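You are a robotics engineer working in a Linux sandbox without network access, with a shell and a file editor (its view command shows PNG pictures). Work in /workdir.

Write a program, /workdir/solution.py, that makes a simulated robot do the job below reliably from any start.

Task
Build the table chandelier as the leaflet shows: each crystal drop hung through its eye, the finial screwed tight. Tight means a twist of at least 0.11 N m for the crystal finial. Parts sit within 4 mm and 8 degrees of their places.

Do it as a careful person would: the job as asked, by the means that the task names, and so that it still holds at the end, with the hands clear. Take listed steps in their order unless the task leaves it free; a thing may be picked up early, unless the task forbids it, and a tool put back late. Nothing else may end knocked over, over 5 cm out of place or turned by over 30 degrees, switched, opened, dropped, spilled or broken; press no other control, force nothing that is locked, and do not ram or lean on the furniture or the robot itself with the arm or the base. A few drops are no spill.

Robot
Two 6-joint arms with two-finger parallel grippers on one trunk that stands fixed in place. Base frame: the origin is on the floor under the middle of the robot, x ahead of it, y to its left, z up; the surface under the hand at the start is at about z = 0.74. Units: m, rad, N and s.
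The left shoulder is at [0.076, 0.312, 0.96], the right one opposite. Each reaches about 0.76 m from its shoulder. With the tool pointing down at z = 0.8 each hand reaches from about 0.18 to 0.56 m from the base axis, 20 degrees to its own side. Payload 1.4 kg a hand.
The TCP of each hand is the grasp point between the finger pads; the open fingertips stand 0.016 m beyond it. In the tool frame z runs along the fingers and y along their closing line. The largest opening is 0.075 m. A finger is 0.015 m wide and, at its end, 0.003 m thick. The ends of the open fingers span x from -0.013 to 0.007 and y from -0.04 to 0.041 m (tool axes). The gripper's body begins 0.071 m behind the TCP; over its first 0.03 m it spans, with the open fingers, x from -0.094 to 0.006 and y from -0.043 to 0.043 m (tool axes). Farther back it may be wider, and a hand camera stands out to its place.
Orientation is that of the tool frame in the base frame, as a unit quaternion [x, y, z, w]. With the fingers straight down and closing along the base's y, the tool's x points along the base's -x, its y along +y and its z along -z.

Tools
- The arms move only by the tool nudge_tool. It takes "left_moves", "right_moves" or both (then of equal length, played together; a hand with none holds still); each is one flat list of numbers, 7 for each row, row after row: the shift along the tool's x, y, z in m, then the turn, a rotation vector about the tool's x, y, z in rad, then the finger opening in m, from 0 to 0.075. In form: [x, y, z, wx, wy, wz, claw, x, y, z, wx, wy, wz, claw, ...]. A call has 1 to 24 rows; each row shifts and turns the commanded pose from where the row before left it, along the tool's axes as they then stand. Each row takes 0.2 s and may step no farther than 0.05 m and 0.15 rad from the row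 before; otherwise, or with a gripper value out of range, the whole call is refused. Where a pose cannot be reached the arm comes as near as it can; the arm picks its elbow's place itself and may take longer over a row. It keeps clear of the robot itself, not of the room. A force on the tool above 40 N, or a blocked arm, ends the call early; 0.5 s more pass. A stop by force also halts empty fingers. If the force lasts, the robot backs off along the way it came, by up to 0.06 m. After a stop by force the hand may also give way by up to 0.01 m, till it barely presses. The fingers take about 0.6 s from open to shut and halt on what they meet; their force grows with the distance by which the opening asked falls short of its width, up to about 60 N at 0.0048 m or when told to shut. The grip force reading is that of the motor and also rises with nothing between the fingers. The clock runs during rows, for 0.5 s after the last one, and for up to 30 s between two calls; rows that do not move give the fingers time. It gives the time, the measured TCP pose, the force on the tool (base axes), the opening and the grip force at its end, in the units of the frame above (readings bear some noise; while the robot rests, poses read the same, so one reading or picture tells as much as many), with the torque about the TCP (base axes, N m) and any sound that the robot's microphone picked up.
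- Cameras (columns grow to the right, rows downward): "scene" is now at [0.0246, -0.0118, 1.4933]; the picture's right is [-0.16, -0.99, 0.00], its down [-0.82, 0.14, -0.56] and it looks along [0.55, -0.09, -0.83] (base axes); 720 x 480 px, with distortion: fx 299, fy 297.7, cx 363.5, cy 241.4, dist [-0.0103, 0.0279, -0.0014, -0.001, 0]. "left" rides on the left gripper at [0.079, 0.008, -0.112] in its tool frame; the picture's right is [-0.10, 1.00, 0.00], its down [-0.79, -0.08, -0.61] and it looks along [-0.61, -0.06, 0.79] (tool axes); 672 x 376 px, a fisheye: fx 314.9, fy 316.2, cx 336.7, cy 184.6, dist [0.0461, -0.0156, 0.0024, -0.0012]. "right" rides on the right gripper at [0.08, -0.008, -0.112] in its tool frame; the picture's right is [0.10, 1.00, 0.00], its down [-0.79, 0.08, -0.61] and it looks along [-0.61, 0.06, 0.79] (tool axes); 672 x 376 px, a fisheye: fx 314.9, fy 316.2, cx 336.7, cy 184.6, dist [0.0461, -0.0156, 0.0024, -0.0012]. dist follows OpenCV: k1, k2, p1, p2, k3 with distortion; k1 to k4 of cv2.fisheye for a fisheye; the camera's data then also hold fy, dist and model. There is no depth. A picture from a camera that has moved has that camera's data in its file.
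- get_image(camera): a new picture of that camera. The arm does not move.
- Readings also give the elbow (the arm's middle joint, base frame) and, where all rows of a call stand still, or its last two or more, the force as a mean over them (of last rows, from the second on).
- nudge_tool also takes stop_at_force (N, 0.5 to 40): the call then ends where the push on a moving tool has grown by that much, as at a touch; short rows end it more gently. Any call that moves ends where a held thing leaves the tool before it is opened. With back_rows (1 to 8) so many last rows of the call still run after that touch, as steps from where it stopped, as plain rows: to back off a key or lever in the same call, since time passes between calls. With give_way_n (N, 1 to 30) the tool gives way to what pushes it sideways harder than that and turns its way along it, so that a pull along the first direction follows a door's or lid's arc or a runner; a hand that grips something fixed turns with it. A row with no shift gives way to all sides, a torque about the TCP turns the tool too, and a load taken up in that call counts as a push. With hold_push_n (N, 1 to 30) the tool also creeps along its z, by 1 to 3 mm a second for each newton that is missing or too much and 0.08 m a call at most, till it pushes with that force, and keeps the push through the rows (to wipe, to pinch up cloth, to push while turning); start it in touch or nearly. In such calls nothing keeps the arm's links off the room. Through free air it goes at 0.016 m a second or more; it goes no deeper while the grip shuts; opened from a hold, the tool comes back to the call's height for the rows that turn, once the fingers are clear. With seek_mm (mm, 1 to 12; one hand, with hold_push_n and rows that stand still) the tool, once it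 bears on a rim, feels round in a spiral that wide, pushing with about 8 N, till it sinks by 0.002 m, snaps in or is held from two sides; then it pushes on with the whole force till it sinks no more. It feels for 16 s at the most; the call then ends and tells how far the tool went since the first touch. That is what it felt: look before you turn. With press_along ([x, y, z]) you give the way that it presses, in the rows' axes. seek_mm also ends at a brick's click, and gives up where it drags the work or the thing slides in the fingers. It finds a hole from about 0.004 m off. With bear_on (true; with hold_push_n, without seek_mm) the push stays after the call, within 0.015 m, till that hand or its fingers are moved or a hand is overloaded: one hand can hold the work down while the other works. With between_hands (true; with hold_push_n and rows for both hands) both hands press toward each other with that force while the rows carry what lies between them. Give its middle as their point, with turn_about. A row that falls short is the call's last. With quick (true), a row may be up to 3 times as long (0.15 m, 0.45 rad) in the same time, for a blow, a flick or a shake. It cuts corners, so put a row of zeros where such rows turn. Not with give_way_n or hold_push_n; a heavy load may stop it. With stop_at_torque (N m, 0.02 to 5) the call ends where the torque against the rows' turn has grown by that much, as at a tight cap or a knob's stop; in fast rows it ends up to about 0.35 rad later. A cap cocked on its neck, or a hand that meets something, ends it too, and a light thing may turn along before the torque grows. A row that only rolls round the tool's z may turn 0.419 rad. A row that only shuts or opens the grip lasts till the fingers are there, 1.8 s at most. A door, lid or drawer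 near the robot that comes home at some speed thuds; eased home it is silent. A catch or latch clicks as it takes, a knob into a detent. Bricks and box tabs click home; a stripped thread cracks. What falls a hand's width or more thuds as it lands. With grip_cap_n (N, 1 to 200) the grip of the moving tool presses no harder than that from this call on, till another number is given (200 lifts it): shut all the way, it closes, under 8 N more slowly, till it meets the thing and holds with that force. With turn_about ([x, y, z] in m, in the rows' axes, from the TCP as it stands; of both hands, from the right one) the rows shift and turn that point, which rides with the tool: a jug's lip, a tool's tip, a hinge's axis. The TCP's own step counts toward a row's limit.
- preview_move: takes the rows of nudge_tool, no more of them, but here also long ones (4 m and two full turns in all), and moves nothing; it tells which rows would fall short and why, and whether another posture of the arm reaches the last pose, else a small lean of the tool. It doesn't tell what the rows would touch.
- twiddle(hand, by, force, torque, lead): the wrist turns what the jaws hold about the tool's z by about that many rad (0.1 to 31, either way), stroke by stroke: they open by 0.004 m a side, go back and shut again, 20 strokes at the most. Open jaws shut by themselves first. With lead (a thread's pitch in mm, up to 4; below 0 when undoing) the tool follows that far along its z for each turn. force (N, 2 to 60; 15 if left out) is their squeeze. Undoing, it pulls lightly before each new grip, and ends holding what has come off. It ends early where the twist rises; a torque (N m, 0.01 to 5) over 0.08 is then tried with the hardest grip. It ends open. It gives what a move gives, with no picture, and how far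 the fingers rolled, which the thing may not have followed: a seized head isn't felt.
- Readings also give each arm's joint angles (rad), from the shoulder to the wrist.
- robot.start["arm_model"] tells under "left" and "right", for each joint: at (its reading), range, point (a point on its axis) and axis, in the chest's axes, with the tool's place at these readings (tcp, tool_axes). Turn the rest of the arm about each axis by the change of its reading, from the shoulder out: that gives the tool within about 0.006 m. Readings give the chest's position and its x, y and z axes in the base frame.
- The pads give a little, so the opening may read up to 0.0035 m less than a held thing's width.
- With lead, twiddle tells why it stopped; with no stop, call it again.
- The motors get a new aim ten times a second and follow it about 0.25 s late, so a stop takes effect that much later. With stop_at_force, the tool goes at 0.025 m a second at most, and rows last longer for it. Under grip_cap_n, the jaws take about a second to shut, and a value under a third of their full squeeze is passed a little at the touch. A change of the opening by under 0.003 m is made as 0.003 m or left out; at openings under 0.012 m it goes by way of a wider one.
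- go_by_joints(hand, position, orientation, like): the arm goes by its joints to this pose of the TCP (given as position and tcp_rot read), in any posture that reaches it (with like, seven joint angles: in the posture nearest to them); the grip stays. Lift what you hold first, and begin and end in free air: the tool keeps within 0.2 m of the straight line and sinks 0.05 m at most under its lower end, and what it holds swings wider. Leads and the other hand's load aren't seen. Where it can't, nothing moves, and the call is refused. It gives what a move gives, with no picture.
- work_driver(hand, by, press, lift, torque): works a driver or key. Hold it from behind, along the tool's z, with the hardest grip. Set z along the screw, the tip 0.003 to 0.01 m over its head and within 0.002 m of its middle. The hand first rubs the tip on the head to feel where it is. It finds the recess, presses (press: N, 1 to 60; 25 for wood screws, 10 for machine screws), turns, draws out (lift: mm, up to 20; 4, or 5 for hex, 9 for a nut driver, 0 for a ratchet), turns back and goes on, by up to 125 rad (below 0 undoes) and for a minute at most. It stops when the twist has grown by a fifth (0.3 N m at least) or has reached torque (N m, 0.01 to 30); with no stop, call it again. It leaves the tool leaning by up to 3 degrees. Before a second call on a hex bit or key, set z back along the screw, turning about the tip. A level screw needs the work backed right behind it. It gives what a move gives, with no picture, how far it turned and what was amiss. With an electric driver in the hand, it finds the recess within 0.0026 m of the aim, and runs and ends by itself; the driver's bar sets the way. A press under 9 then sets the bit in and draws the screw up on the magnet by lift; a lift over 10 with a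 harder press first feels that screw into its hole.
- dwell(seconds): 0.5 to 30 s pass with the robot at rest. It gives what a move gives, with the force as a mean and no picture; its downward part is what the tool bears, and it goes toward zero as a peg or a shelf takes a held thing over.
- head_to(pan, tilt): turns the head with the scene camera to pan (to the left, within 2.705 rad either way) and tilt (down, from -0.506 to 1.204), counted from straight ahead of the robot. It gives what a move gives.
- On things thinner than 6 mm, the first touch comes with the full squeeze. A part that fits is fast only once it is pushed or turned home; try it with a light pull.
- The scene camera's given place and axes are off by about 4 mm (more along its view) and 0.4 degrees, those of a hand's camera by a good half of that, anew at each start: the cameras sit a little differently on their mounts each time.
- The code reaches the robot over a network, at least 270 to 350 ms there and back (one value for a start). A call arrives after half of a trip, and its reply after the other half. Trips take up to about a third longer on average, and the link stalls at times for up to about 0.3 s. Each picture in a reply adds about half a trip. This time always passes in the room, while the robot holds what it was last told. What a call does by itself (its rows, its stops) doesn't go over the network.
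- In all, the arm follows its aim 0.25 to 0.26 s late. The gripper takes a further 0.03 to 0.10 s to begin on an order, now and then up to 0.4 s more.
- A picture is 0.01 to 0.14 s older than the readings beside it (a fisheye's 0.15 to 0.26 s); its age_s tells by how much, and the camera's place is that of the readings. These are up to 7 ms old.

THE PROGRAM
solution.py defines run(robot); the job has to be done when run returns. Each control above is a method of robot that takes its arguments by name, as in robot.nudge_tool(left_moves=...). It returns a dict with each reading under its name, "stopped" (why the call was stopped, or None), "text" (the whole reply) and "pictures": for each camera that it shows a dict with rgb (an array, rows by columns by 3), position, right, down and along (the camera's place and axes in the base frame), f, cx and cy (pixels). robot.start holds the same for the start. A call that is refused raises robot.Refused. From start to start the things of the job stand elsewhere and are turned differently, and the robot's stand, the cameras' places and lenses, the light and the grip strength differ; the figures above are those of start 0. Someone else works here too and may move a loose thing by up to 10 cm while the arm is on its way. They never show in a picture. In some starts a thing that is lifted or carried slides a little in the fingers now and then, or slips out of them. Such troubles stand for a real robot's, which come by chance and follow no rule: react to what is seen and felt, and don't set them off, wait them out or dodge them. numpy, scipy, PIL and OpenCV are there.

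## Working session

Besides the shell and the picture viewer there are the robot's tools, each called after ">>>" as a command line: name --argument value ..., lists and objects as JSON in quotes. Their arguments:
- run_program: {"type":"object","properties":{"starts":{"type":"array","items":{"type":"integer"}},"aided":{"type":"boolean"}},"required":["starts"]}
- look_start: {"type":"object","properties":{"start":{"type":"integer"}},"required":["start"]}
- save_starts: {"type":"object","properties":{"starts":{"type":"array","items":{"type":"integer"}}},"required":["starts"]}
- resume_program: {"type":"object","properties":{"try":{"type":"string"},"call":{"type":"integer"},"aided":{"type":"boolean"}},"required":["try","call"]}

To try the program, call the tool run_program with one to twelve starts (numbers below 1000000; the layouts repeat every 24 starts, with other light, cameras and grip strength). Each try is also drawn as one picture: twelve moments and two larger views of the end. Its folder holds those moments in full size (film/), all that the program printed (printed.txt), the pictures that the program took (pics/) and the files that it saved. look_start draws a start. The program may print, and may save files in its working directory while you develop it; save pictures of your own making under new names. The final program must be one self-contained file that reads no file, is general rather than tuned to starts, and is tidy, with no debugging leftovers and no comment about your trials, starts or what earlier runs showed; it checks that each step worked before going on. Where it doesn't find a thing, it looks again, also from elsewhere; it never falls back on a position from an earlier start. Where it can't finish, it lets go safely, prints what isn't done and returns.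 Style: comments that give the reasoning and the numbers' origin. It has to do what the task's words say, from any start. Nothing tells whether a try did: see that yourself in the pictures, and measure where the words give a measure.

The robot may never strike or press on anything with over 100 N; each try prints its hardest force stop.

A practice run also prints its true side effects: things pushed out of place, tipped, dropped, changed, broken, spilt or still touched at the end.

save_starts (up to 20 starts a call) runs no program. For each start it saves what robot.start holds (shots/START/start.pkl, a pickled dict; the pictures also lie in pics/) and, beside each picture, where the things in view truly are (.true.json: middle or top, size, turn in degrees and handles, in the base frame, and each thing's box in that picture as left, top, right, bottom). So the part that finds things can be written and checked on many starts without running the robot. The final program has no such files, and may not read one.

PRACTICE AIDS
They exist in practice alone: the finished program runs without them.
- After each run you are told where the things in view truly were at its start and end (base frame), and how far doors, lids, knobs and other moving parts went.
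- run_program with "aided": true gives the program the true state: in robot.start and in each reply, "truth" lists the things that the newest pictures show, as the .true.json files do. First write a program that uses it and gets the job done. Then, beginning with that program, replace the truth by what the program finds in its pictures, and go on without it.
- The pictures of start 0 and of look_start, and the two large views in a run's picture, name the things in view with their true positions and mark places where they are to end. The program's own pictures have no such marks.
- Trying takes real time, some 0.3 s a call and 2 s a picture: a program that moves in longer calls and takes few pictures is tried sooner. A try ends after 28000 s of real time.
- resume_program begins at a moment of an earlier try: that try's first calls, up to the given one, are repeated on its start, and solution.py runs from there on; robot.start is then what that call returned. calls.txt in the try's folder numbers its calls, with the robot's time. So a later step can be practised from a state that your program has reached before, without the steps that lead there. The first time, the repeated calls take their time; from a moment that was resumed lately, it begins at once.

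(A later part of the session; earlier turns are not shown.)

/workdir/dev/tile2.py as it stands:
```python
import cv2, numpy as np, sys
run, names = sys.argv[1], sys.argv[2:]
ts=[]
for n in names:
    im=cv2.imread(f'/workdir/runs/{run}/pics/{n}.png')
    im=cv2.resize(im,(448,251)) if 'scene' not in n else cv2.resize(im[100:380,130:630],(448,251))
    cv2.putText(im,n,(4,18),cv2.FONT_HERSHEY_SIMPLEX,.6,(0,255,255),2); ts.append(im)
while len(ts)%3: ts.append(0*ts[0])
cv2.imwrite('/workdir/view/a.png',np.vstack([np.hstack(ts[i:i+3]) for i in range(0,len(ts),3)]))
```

View /workdir/view/a.png

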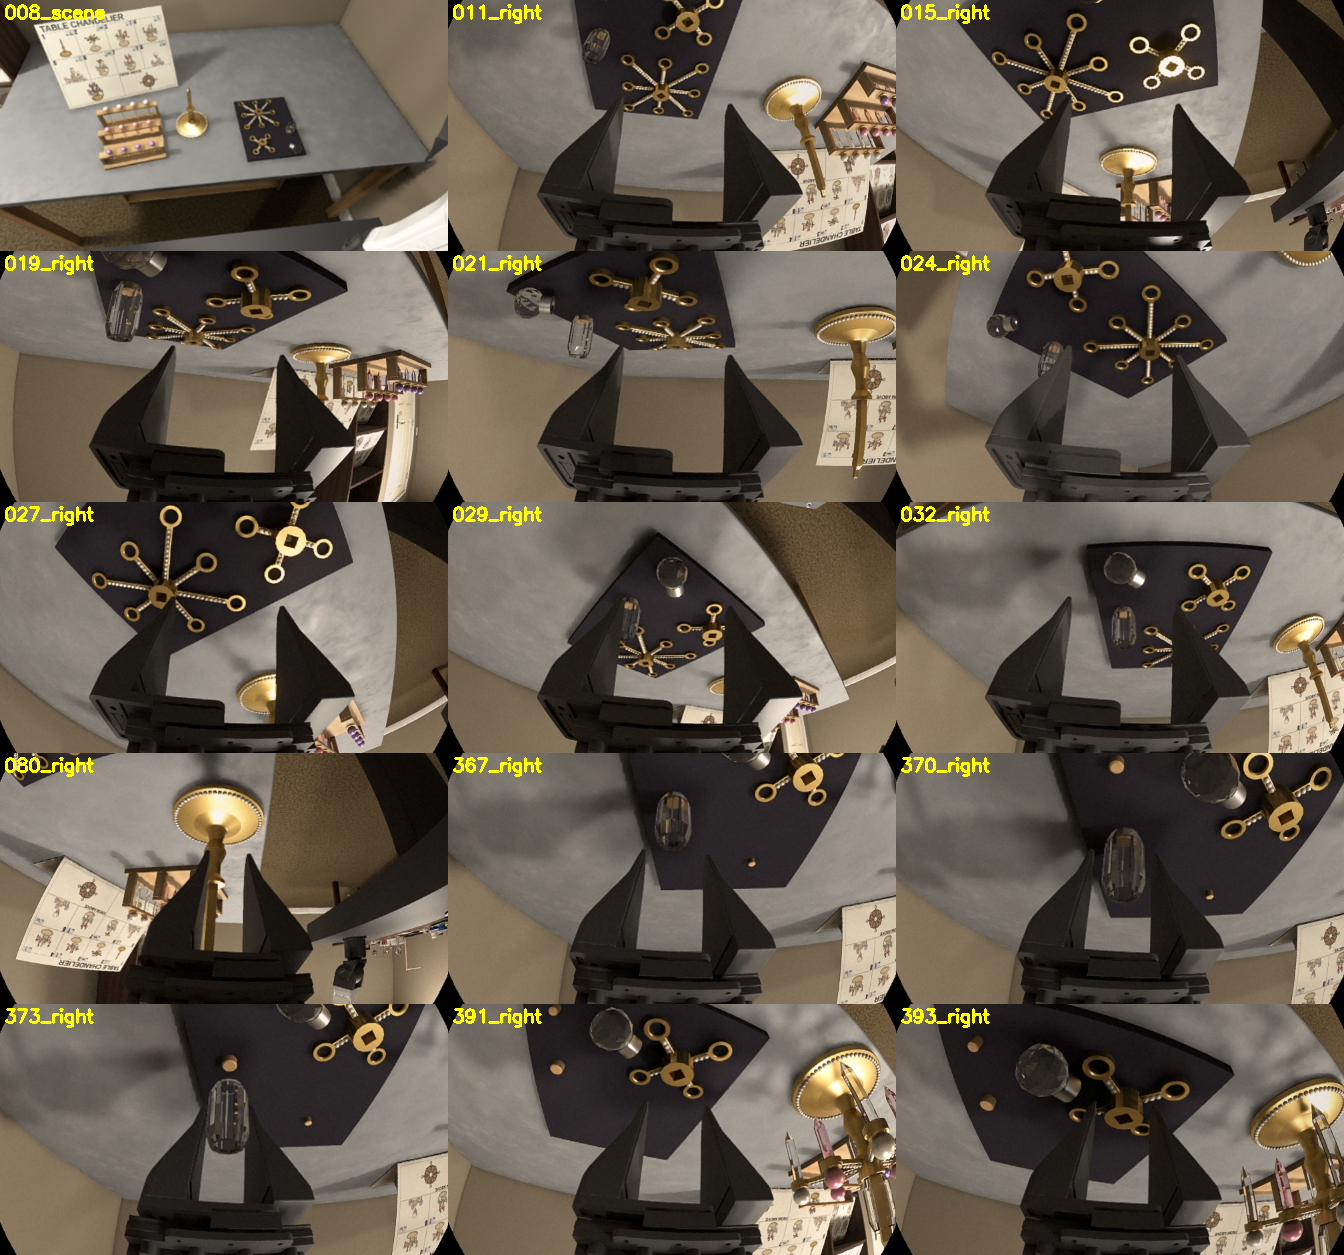

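```bash
cd /workdir && cat src/70_seeker.py
```

```text
# ---------------------------------------------------------------------------
# Finding things: the large ones roughly with the scene camera, and all of them
# exactly with the camera of the hand that is to work on them.
# ---------------------------------------------------------------------------

LEAST_GLITTER = 0.11    # a crystal's rim scores 0.16 or more, corners and clutter up to 0.08
LEAST_EDGES = 0.2       # a bead's outline scores about 0.7, the bare table under 0.1
LOW = TABLE + 18 * MM   # about where a loose thing has its middle
AROUND = np.vstack([grid(55 * MM, 2.5 * MM) + height * MM * Z for height in np.arange(-12.5, 21, 2.5)])
NO_SHIFT = np.zeros((1, 3))


def stem_width(picture, foot):
    """The direction from which a picture shows the square stem, and how wide it looks
    at those heights where nothing yellow stands behind it; None if there are too few."""
    way = picture.eye - foot[:3, 3]
    across = np.arange(-11, 11, 0.1) * MM
    heights = np.linspace(COLLAR_TOP + 10 * MM, STEM_SHOULDER - 4 * MM, 40)
    pixels = picture.project(foot[:3, 3] + heights[:, None, None] * Z + across[:, None] * unit(np.cross(Z, way)))
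    lines = sample(picture.measures[YELLOW], pixels)
    beside = np.maximum(lines[:, :25].max(1), lines[:, -25:].max(1))
    lines = lines[picture.look_up(picture.clear, pixels).all(1) & (beside < 0.45 * np.median(lines[:, 85:135], axis=1))]
    if len(lines) < 4:
        return None
    slope = np.gradient(cv2.GaussianBlur(np.median(lines, axis=0), (0, 0), 5).ravel())
    half = len(across) // 2
    return np.arctan2(way[1], way[0]), across[half + slope[half:].argmin()] - across[slope[:half].argmax()]


def lying(place, direction, tilt):
    """A pose with its axis leaning this way and this far, in degrees."""
    return pose(place, turn(direction * DEG * Z) @ turn(tilt * DEG * Y))


def edge_scores(outline, picture, T, shifts):
    return outline.scores(picture, T, shifts, 2.5)


def joint_search(pictures, parts, poses, shifts, rate, keep=1):
    """As `search`, but in several pictures at once, with `rate` giving an outline's scores in one of them."""
    scores = np.array([np.mean([rate(Outline(picture, parts, T), picture, T, shifts) for picture in pictures], 0)
                       for T in poses])
    which, scores, best = scores.argmax(0), scores.max(0), []
    for _ in range(keep):
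        k = scores.argmax()
        best.append((scores[k], shifted(poses[which[k]], shifts[k])))
        scores[norm(shifts - shifts[k]) < 10 * MM] = -np.inf
    return best


def joint_fit(pictures, parts, T, doubt):
    """The pose that fits all pictures, and the share of its whole outline that the middling one bears out."""
    for picture in pictures:
        fit = Fit(picture, parts, T, doubt)
        T, doubt = fit.pose, fit.doubt + spread(0.4, 0.5)
    fits = [Fit(picture, parts, T, spread(0.7, 1), reaches=(2.5, 1.5)) for picture in pictures]
    return T, np.median([fit.count / max(len(fit.outline.points), 1) for fit in fits])


def match_star(pictures, parts, place):
    """A star's pose near a place that these pictures bear out, if any. Its hub
    is found first; about that it may have any yaw, and lean by up to 25 degrees."""
    middle = parts[0].middle
    leans = [turn(lean) for lean in grid(26 * DEG, 5 * DEG) if norm(lean) < 26 * DEG]
    for _, hub in joint_search(pictures, parts[:1], [pose(place - middle)], AROUND, edge_scores, keep=3):
        options = []
        for yaw in np.arange(0, 90, 3) * DEG:
            outlines = [Outline(picture, parts, hub @ spin(yaw)) for picture in pictures]
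            for lean in leans:
                T = hub @ pose(middle, lean) @ standing(-middle, yaw)
                options.append((sum(edge_scores(*pair, T, NO_SHIFT)[0] for pair in zip(outlines, pictures)), T))
        T, share = joint_fit(pictures, parts, max(options, key=lambda option: option[0])[1], spread(1.5, 3))
        if share >= FAINT_SHARE:
            return T
    return None


class Seeker(Workshop):
    # Distance, yaw and pitch of views unlike enough to tell an arm's errors apart.
    FIRST_VIEWS = [(0.3, 0, 15), (0.24, 60, 15), (0.24, 30, 45), (0.24, -30, 45), (0.24, -60, 15), (0.2, 0, -15)]
    SIDE_VIEWS = [(0.22, 45, 30), (0.22, -45, 30), (0.2, 0, 15)]

    def survey(self):
        """Find the large things that are lost or have gone from their places, and return the scene's picture."""
        picture, first = self.overview(), self.table_edge is None
        # The mat and the rack face the robot, more or less; a star looks the same after a quarter turn.
        facing, quarter = np.arange(-48, 49, 6) * DEG, np.arange(-40, 50, 10) * DEG
        for thing, yaws, height, more in (
                (self.mat, facing, TABLE, {}), (self.rack, facing, TABLE, {}),
                (self.leaflet, np.arange(-28, 29, 4) * DEG, TABLE, {"xs": (0.58, 0.9)}),
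                (self.foot, yaw_of(self.foot.pose) + quarter if self.riders(self.foot) else [0], TABLE, {}),
                (self.large_star, quarter, MAT_TOP, {}), (self.small_star, quarter, MAT_TOP, {})):
            if thing.base or thing not in self.placed():
                continue
            parts = self.whole(thing)
            fits = [] if first else [locate(picture, parts, thing.pose, on_table(5, 2))]
            if thing.lost or fits[0].share < GOOD_SHARE:
                fit = best_fit([*fits, self.scan(picture, parts, height, yaws, **more)])
                if thing.lost or fit.share > max(GOOD_SHARE, fits[0].share + 0.2):
                    self.relocate(thing, fit.pose, on_table(7, 3))      # as good as the scene camera is
                    self.foot_ready &= thing is not self.foot
                    # A star that has left its peg may lean on something, which only a hand's camera shows.
                    thing.lost = not first and thing in (self.large_star, self.small_star)
            if thing.hold:
                picture.hide(parts, thing.pose)
        if first:
            self.spacer.put(self.mat.pose @ pose(PEGS["spacer"] + SPACER_HEIGHT / 2 * Z), on_table(5, 1))
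            self.finial.guess = self.mat.pose @ pose(PEGS["finial"] + SLEEVE_END * Z)
            fronts = [carry(each.pose, each.parts[0].points)[:, 0].min() for each in (self.mat, self.rack, self.foot)]
            x, y, _ = self.foot.place
            self.table_edge = self.front_edge(picture, y, max(min(fronts), x - 0.16) - 15 * MM)
        return picture

    def on_mat(self, places, margin):
        return (np.abs(carry(inverse(self.mat.pose), places)[..., :2]) < self.mat.parts[0].half[:2] - margin).all(-1)

    def engage(self, hand):
        """Clear the other arm out of this one's way; before its first work, learn its errors."""
        self.park(self.other(hand))
        if hand.calibrated:
            return
        if hand is self.right:
            base, target = self.mat, carry(self.mat.pose, np.mean([PEGS["large star"], PEGS["small star"]], 0))
            things = [self.large_star, self.small_star, self.mat, self.spacer, self.foot]
        else:
            base, target = self.rack, self.rack.place + 0.06 * Z
            things = [self.rack, self.foot, *self.riders(self.foot)[:1]]
        for k, view in enumerate(self.FIRST_VIEWS):
            self.go_to_view(hand, target, *view)
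            if k < 2:
                self.see_fingers(hand)
            if base not in self.look(hand, *(thing for thing in things if not thing.lost))[1] and k == 0:
                raise Lost(base)
        hand.calibrated = True

    def spot(self, hand, thing, *beside):
        """A picture, and what `sight` says of the thing in it: where it was, or
        after a nudge to all that it rests on, or to itself if it is loose."""
        def sighted():
            shown = {each: self.sight(hand, picture, each) for each in beside}
            # The drops in the rack are all alike, so one of them counts only along with the rack.
            return shown.get(self.rack) is not False and self.sight(hand, picture, thing)

        picture = self.look(hand)[0]
        seen = sighted()
        for nudged in [thing.root] + [thing] * (thing.base is not None and not thing.built_in):
            if seen is False:
                self.shake(nudged, on_table(3, 4))
                seen = bool(sighted())
        return picture, seen

    def expect(self, hand, thing, *beside):
        """A picture that does not speak against the thing's being where it is believed to be."""
        picture, seen = self.spot(hand, thing, *beside)
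        if seen is False:
            raise Lost(thing)
        return picture

    def from_the_sides(self, hand, thing, *beside):
        """Whether a thing is seen, for one after the other of those side views that the hand can get to."""
        for view in self.SIDE_VIEWS:
            try:
                self.go_to_view(hand, thing.place, *view)
            except NoWay:
                continue
            yield self.spot(hand, thing, *beside)[1]

    def confirm(self, hand, thing, *beside):
        """Make sure that a thing is where it is believed to be, from other sides if need be."""
        if not self.spot(hand, thing, *beside)[1] and not any(self.from_the_sides(hand, thing, *beside)):
            raise Lost(thing)

    def examine(self, hand, thing, *beside):
        """Look at a thing from three sides, which tells its distance as well as its direction."""
        if not any(list(self.from_the_sides(hand, thing, *beside))):
            raise Lost(thing)

    def visit(self, hand, aim, guides, speed=0.25):
        """Go to the pose that `aim` gives, and be sure there of the first of the things that it depends on."""
        if self.failures:
            self.shake(guides[0].root, on_table(2, 1))
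            self.examine(hand, *guides)
        self.travel(hand, aim(), speed)
        self.confirm(hand, *guides)
        if hand.off(aim()) > 15 * MM:
            self.travel(hand, aim(), speed)
            self.look(hand, *guides)

    def measure_stem(self, hand):
        """A square looks the wider the more it is turned, so its width from several sides gives its yaw."""
        self.foot.parts, widths = foot_parts(with_stem=False), []
        for yaw in (30, 15, 0, -15, -30, -45, 45, 60, 75, 90, -60, -75):
            if len(widths) < 5:
                self.go_to_view(hand, self.foot.place + 0.12 * Z, 0.19, yaw, 45)
                width = stem_width(self.expect(hand, self.foot), self.foot.pose)
                if width and all(abs(wrap(width[0] - side)) > 7 * DEG for side, _ in widths):
                    widths.append(width)
        if len(widths) < 3:
            raise Trouble("the stem does not show well enough")
        sides, widths = np.transpose(widths)
        yaws = np.arange(0, 90, 0.5) * DEG
        misses = widths - STEM_SIDE * (np.abs(np.cos(sides - yaws[:, None])) + np.abs(np.sin(sides - yaws[:, None])))
        # Blur widens all of them alike, by a little.
        yaw = yaws[np.argmin(np.abs(misses - np.clip(np.median(misses, 1), -0.3 * MM, 0.3 * MM)[:, None]).sum(1))]
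        self.foot.guess = standing(self.foot.guess[:3, 3], yaw)
        self.belief.fade(self.foot.error[5:], 0.0, [[(2 * DEG) ** 2]])
        self.foot.parts, self.foot.symmetry = foot_parts(), np.pi / 2

    def find(self, hand, thing, scene):
        """Look for a loose thing where the scene's picture shows something like it, then all round its last place."""
        self.engage(hand)
        last, glimpses = thing.place, [thing.place]
        if not thing.symmetry:
            for other in self.placed([thing]):
                if other.hold:
                    scene.hide(other.parts, other.pose, 4)
            shifts = grid(0.16, 2 * MM)
            shifts = shifts[last[0] + shifts[:, 0] > self.table_edge + 25 * MM]
            finds = search(scene, thing.parts[:1], [pose(np.r_[last[:2], LOW])], shifts, 2 * MM, 2, 0.05)
            glimpses = [T[:3, 3] for _, T in finds]
        # A thing is moved by 10 cm at most, but one that falls may roll farther. Each study covers 11 cm.
        tiles = [last + shift for shift in sorted(grid(0.19, 0.09), key=norm) if last[0] + shift[0] > self.table_edge]
        if not any(self.study(hand, thing, place) for place in glimpses + tiles):
            raise Trouble(f"the {thing.name} is nowhere to be seen")

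    def study(self, hand, thing, place):
        """Whether a loose thing stands, lies or leans within 55 mm of a place on the table. Glass
        shows so faintly that only what three pictures from different sides agree on is believed."""
        place, pictures = np.r_[place[:2], LOW], []
        # Something may stand in the way, so after failures it is looked at from other sides.
        for yaw in np.array([50, 0, -50]) + (self.failures > 1) * self.chance.uniform(-45, 45):
            try:
                self.go_to_view(hand, place, 0.24 if thing.symmetry else 0.21, yaw, 15)
            except NoWay:
                return False
            pictures.append(self.look(hand, self.mat if hand is self.right else self.rack)[0])
            for other in self.placed([thing, self.mat, self.leaflet]):
                if not other.lost:
                    pictures[-1].hide(other.parts, other.pose)
        T = (match_star if thing.symmetry else self.match_round)(pictures, thing.parts, place)
        if T is not None and tilt_of(T) < 25 * DEG and not thing.symmetry:
            thing.put(pose(T[:3, 3]), spread(1, 0.5))
        elif T is not None:
            thing.put(T, spread(1, (2, 2, 5)))
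        return T is not None

    def match_round(self, pictures, parts, place):
        """The pose near a place that these pictures bear out, if any. The first part is sought alone, by its
        glitter if it is of glass. If it is a ball, its height tells whether the thing stands; if that lies,
        its other end rests on something."""
        def gap(part, T):
            points = carry(T @ part.at, part.points)
            return abs((points[:, 2] - np.where(self.on_mat(points, -2 * MM), MAT_TOP, TABLE)).min())

        def support(outline, picture, T, shifts):
            scores = outline.scores(picture, T, shifts, 1.5) + outline.glitters(picture, T, shifts)
            return len(outline.points) * scores

        def laid(middle, direction):
            return min((lying(middle, direction, tilt) for tilt in range(50, 111, 2)), key=lambda T: gap(parts[-1], T))

        is_ball, is_glass, directions = parts[0].form == "ball", parts[0].stuff == "glass", range(0, 360, 10)
        poses = [pose(place)] + [lying(place, direction, 90) for direction in directions[:18] if not is_ball]
        rate, least = (Outline.glitters, LEAST_GLITTER) if is_glass else (edge_scores, LEAST_EDGES)
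        for score, T in joint_search(pictures, parts[:1], poses, AROUND, rate, keep=2):
            if score < least:
                break
            T, _ = joint_fit(pictures, parts[:1], T, spread(1.2, (1, 1, 5)))
            if is_ball and gap(parts[0], T) < 5 * MM:
                poses = [laid(T[:3, 3], direction) for direction in directions]
                # What was taken for a drop's bead may be the collar beside it.
                T = joint_search(pictures, parts, poses, NO_SHIFT if is_glass else grid(14 * MM, 2 * MM), support)[0][1]
            T, share = joint_fit(pictures, parts, T, spread(0.7, (1.5, 1.5, 5)))
            if share >= good_share(parts):
                return T
        return None
```

```bash
cd /workdir && python dev/tile2.py 036_start99 008_scene 038_right 043_right 046_right 048_right 053_right 064_scene 068_right 070_right; sed -n 36,50p runs/036_start99/calls.txt | tr '\n' ';'
```

```text
36 97.3 s nudge_tool;37 97.6 s get_image;38 99.5 s nudge_tool;39 106.0 s nudge_tool;40 106.3 s get_image;41 108.4 s nudge_tool;42 111.4 s nudge_tool;43 112.5 s go_by_joints;44 113.5 s go_by_joints;45 117.9 s nudge_tool;46 122.7 s nudge_tool;47 126.9 s nudge_tool;48 128.3 s head_to;49 128.6 s get_image;50 135.6 s nudge_tool;
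```

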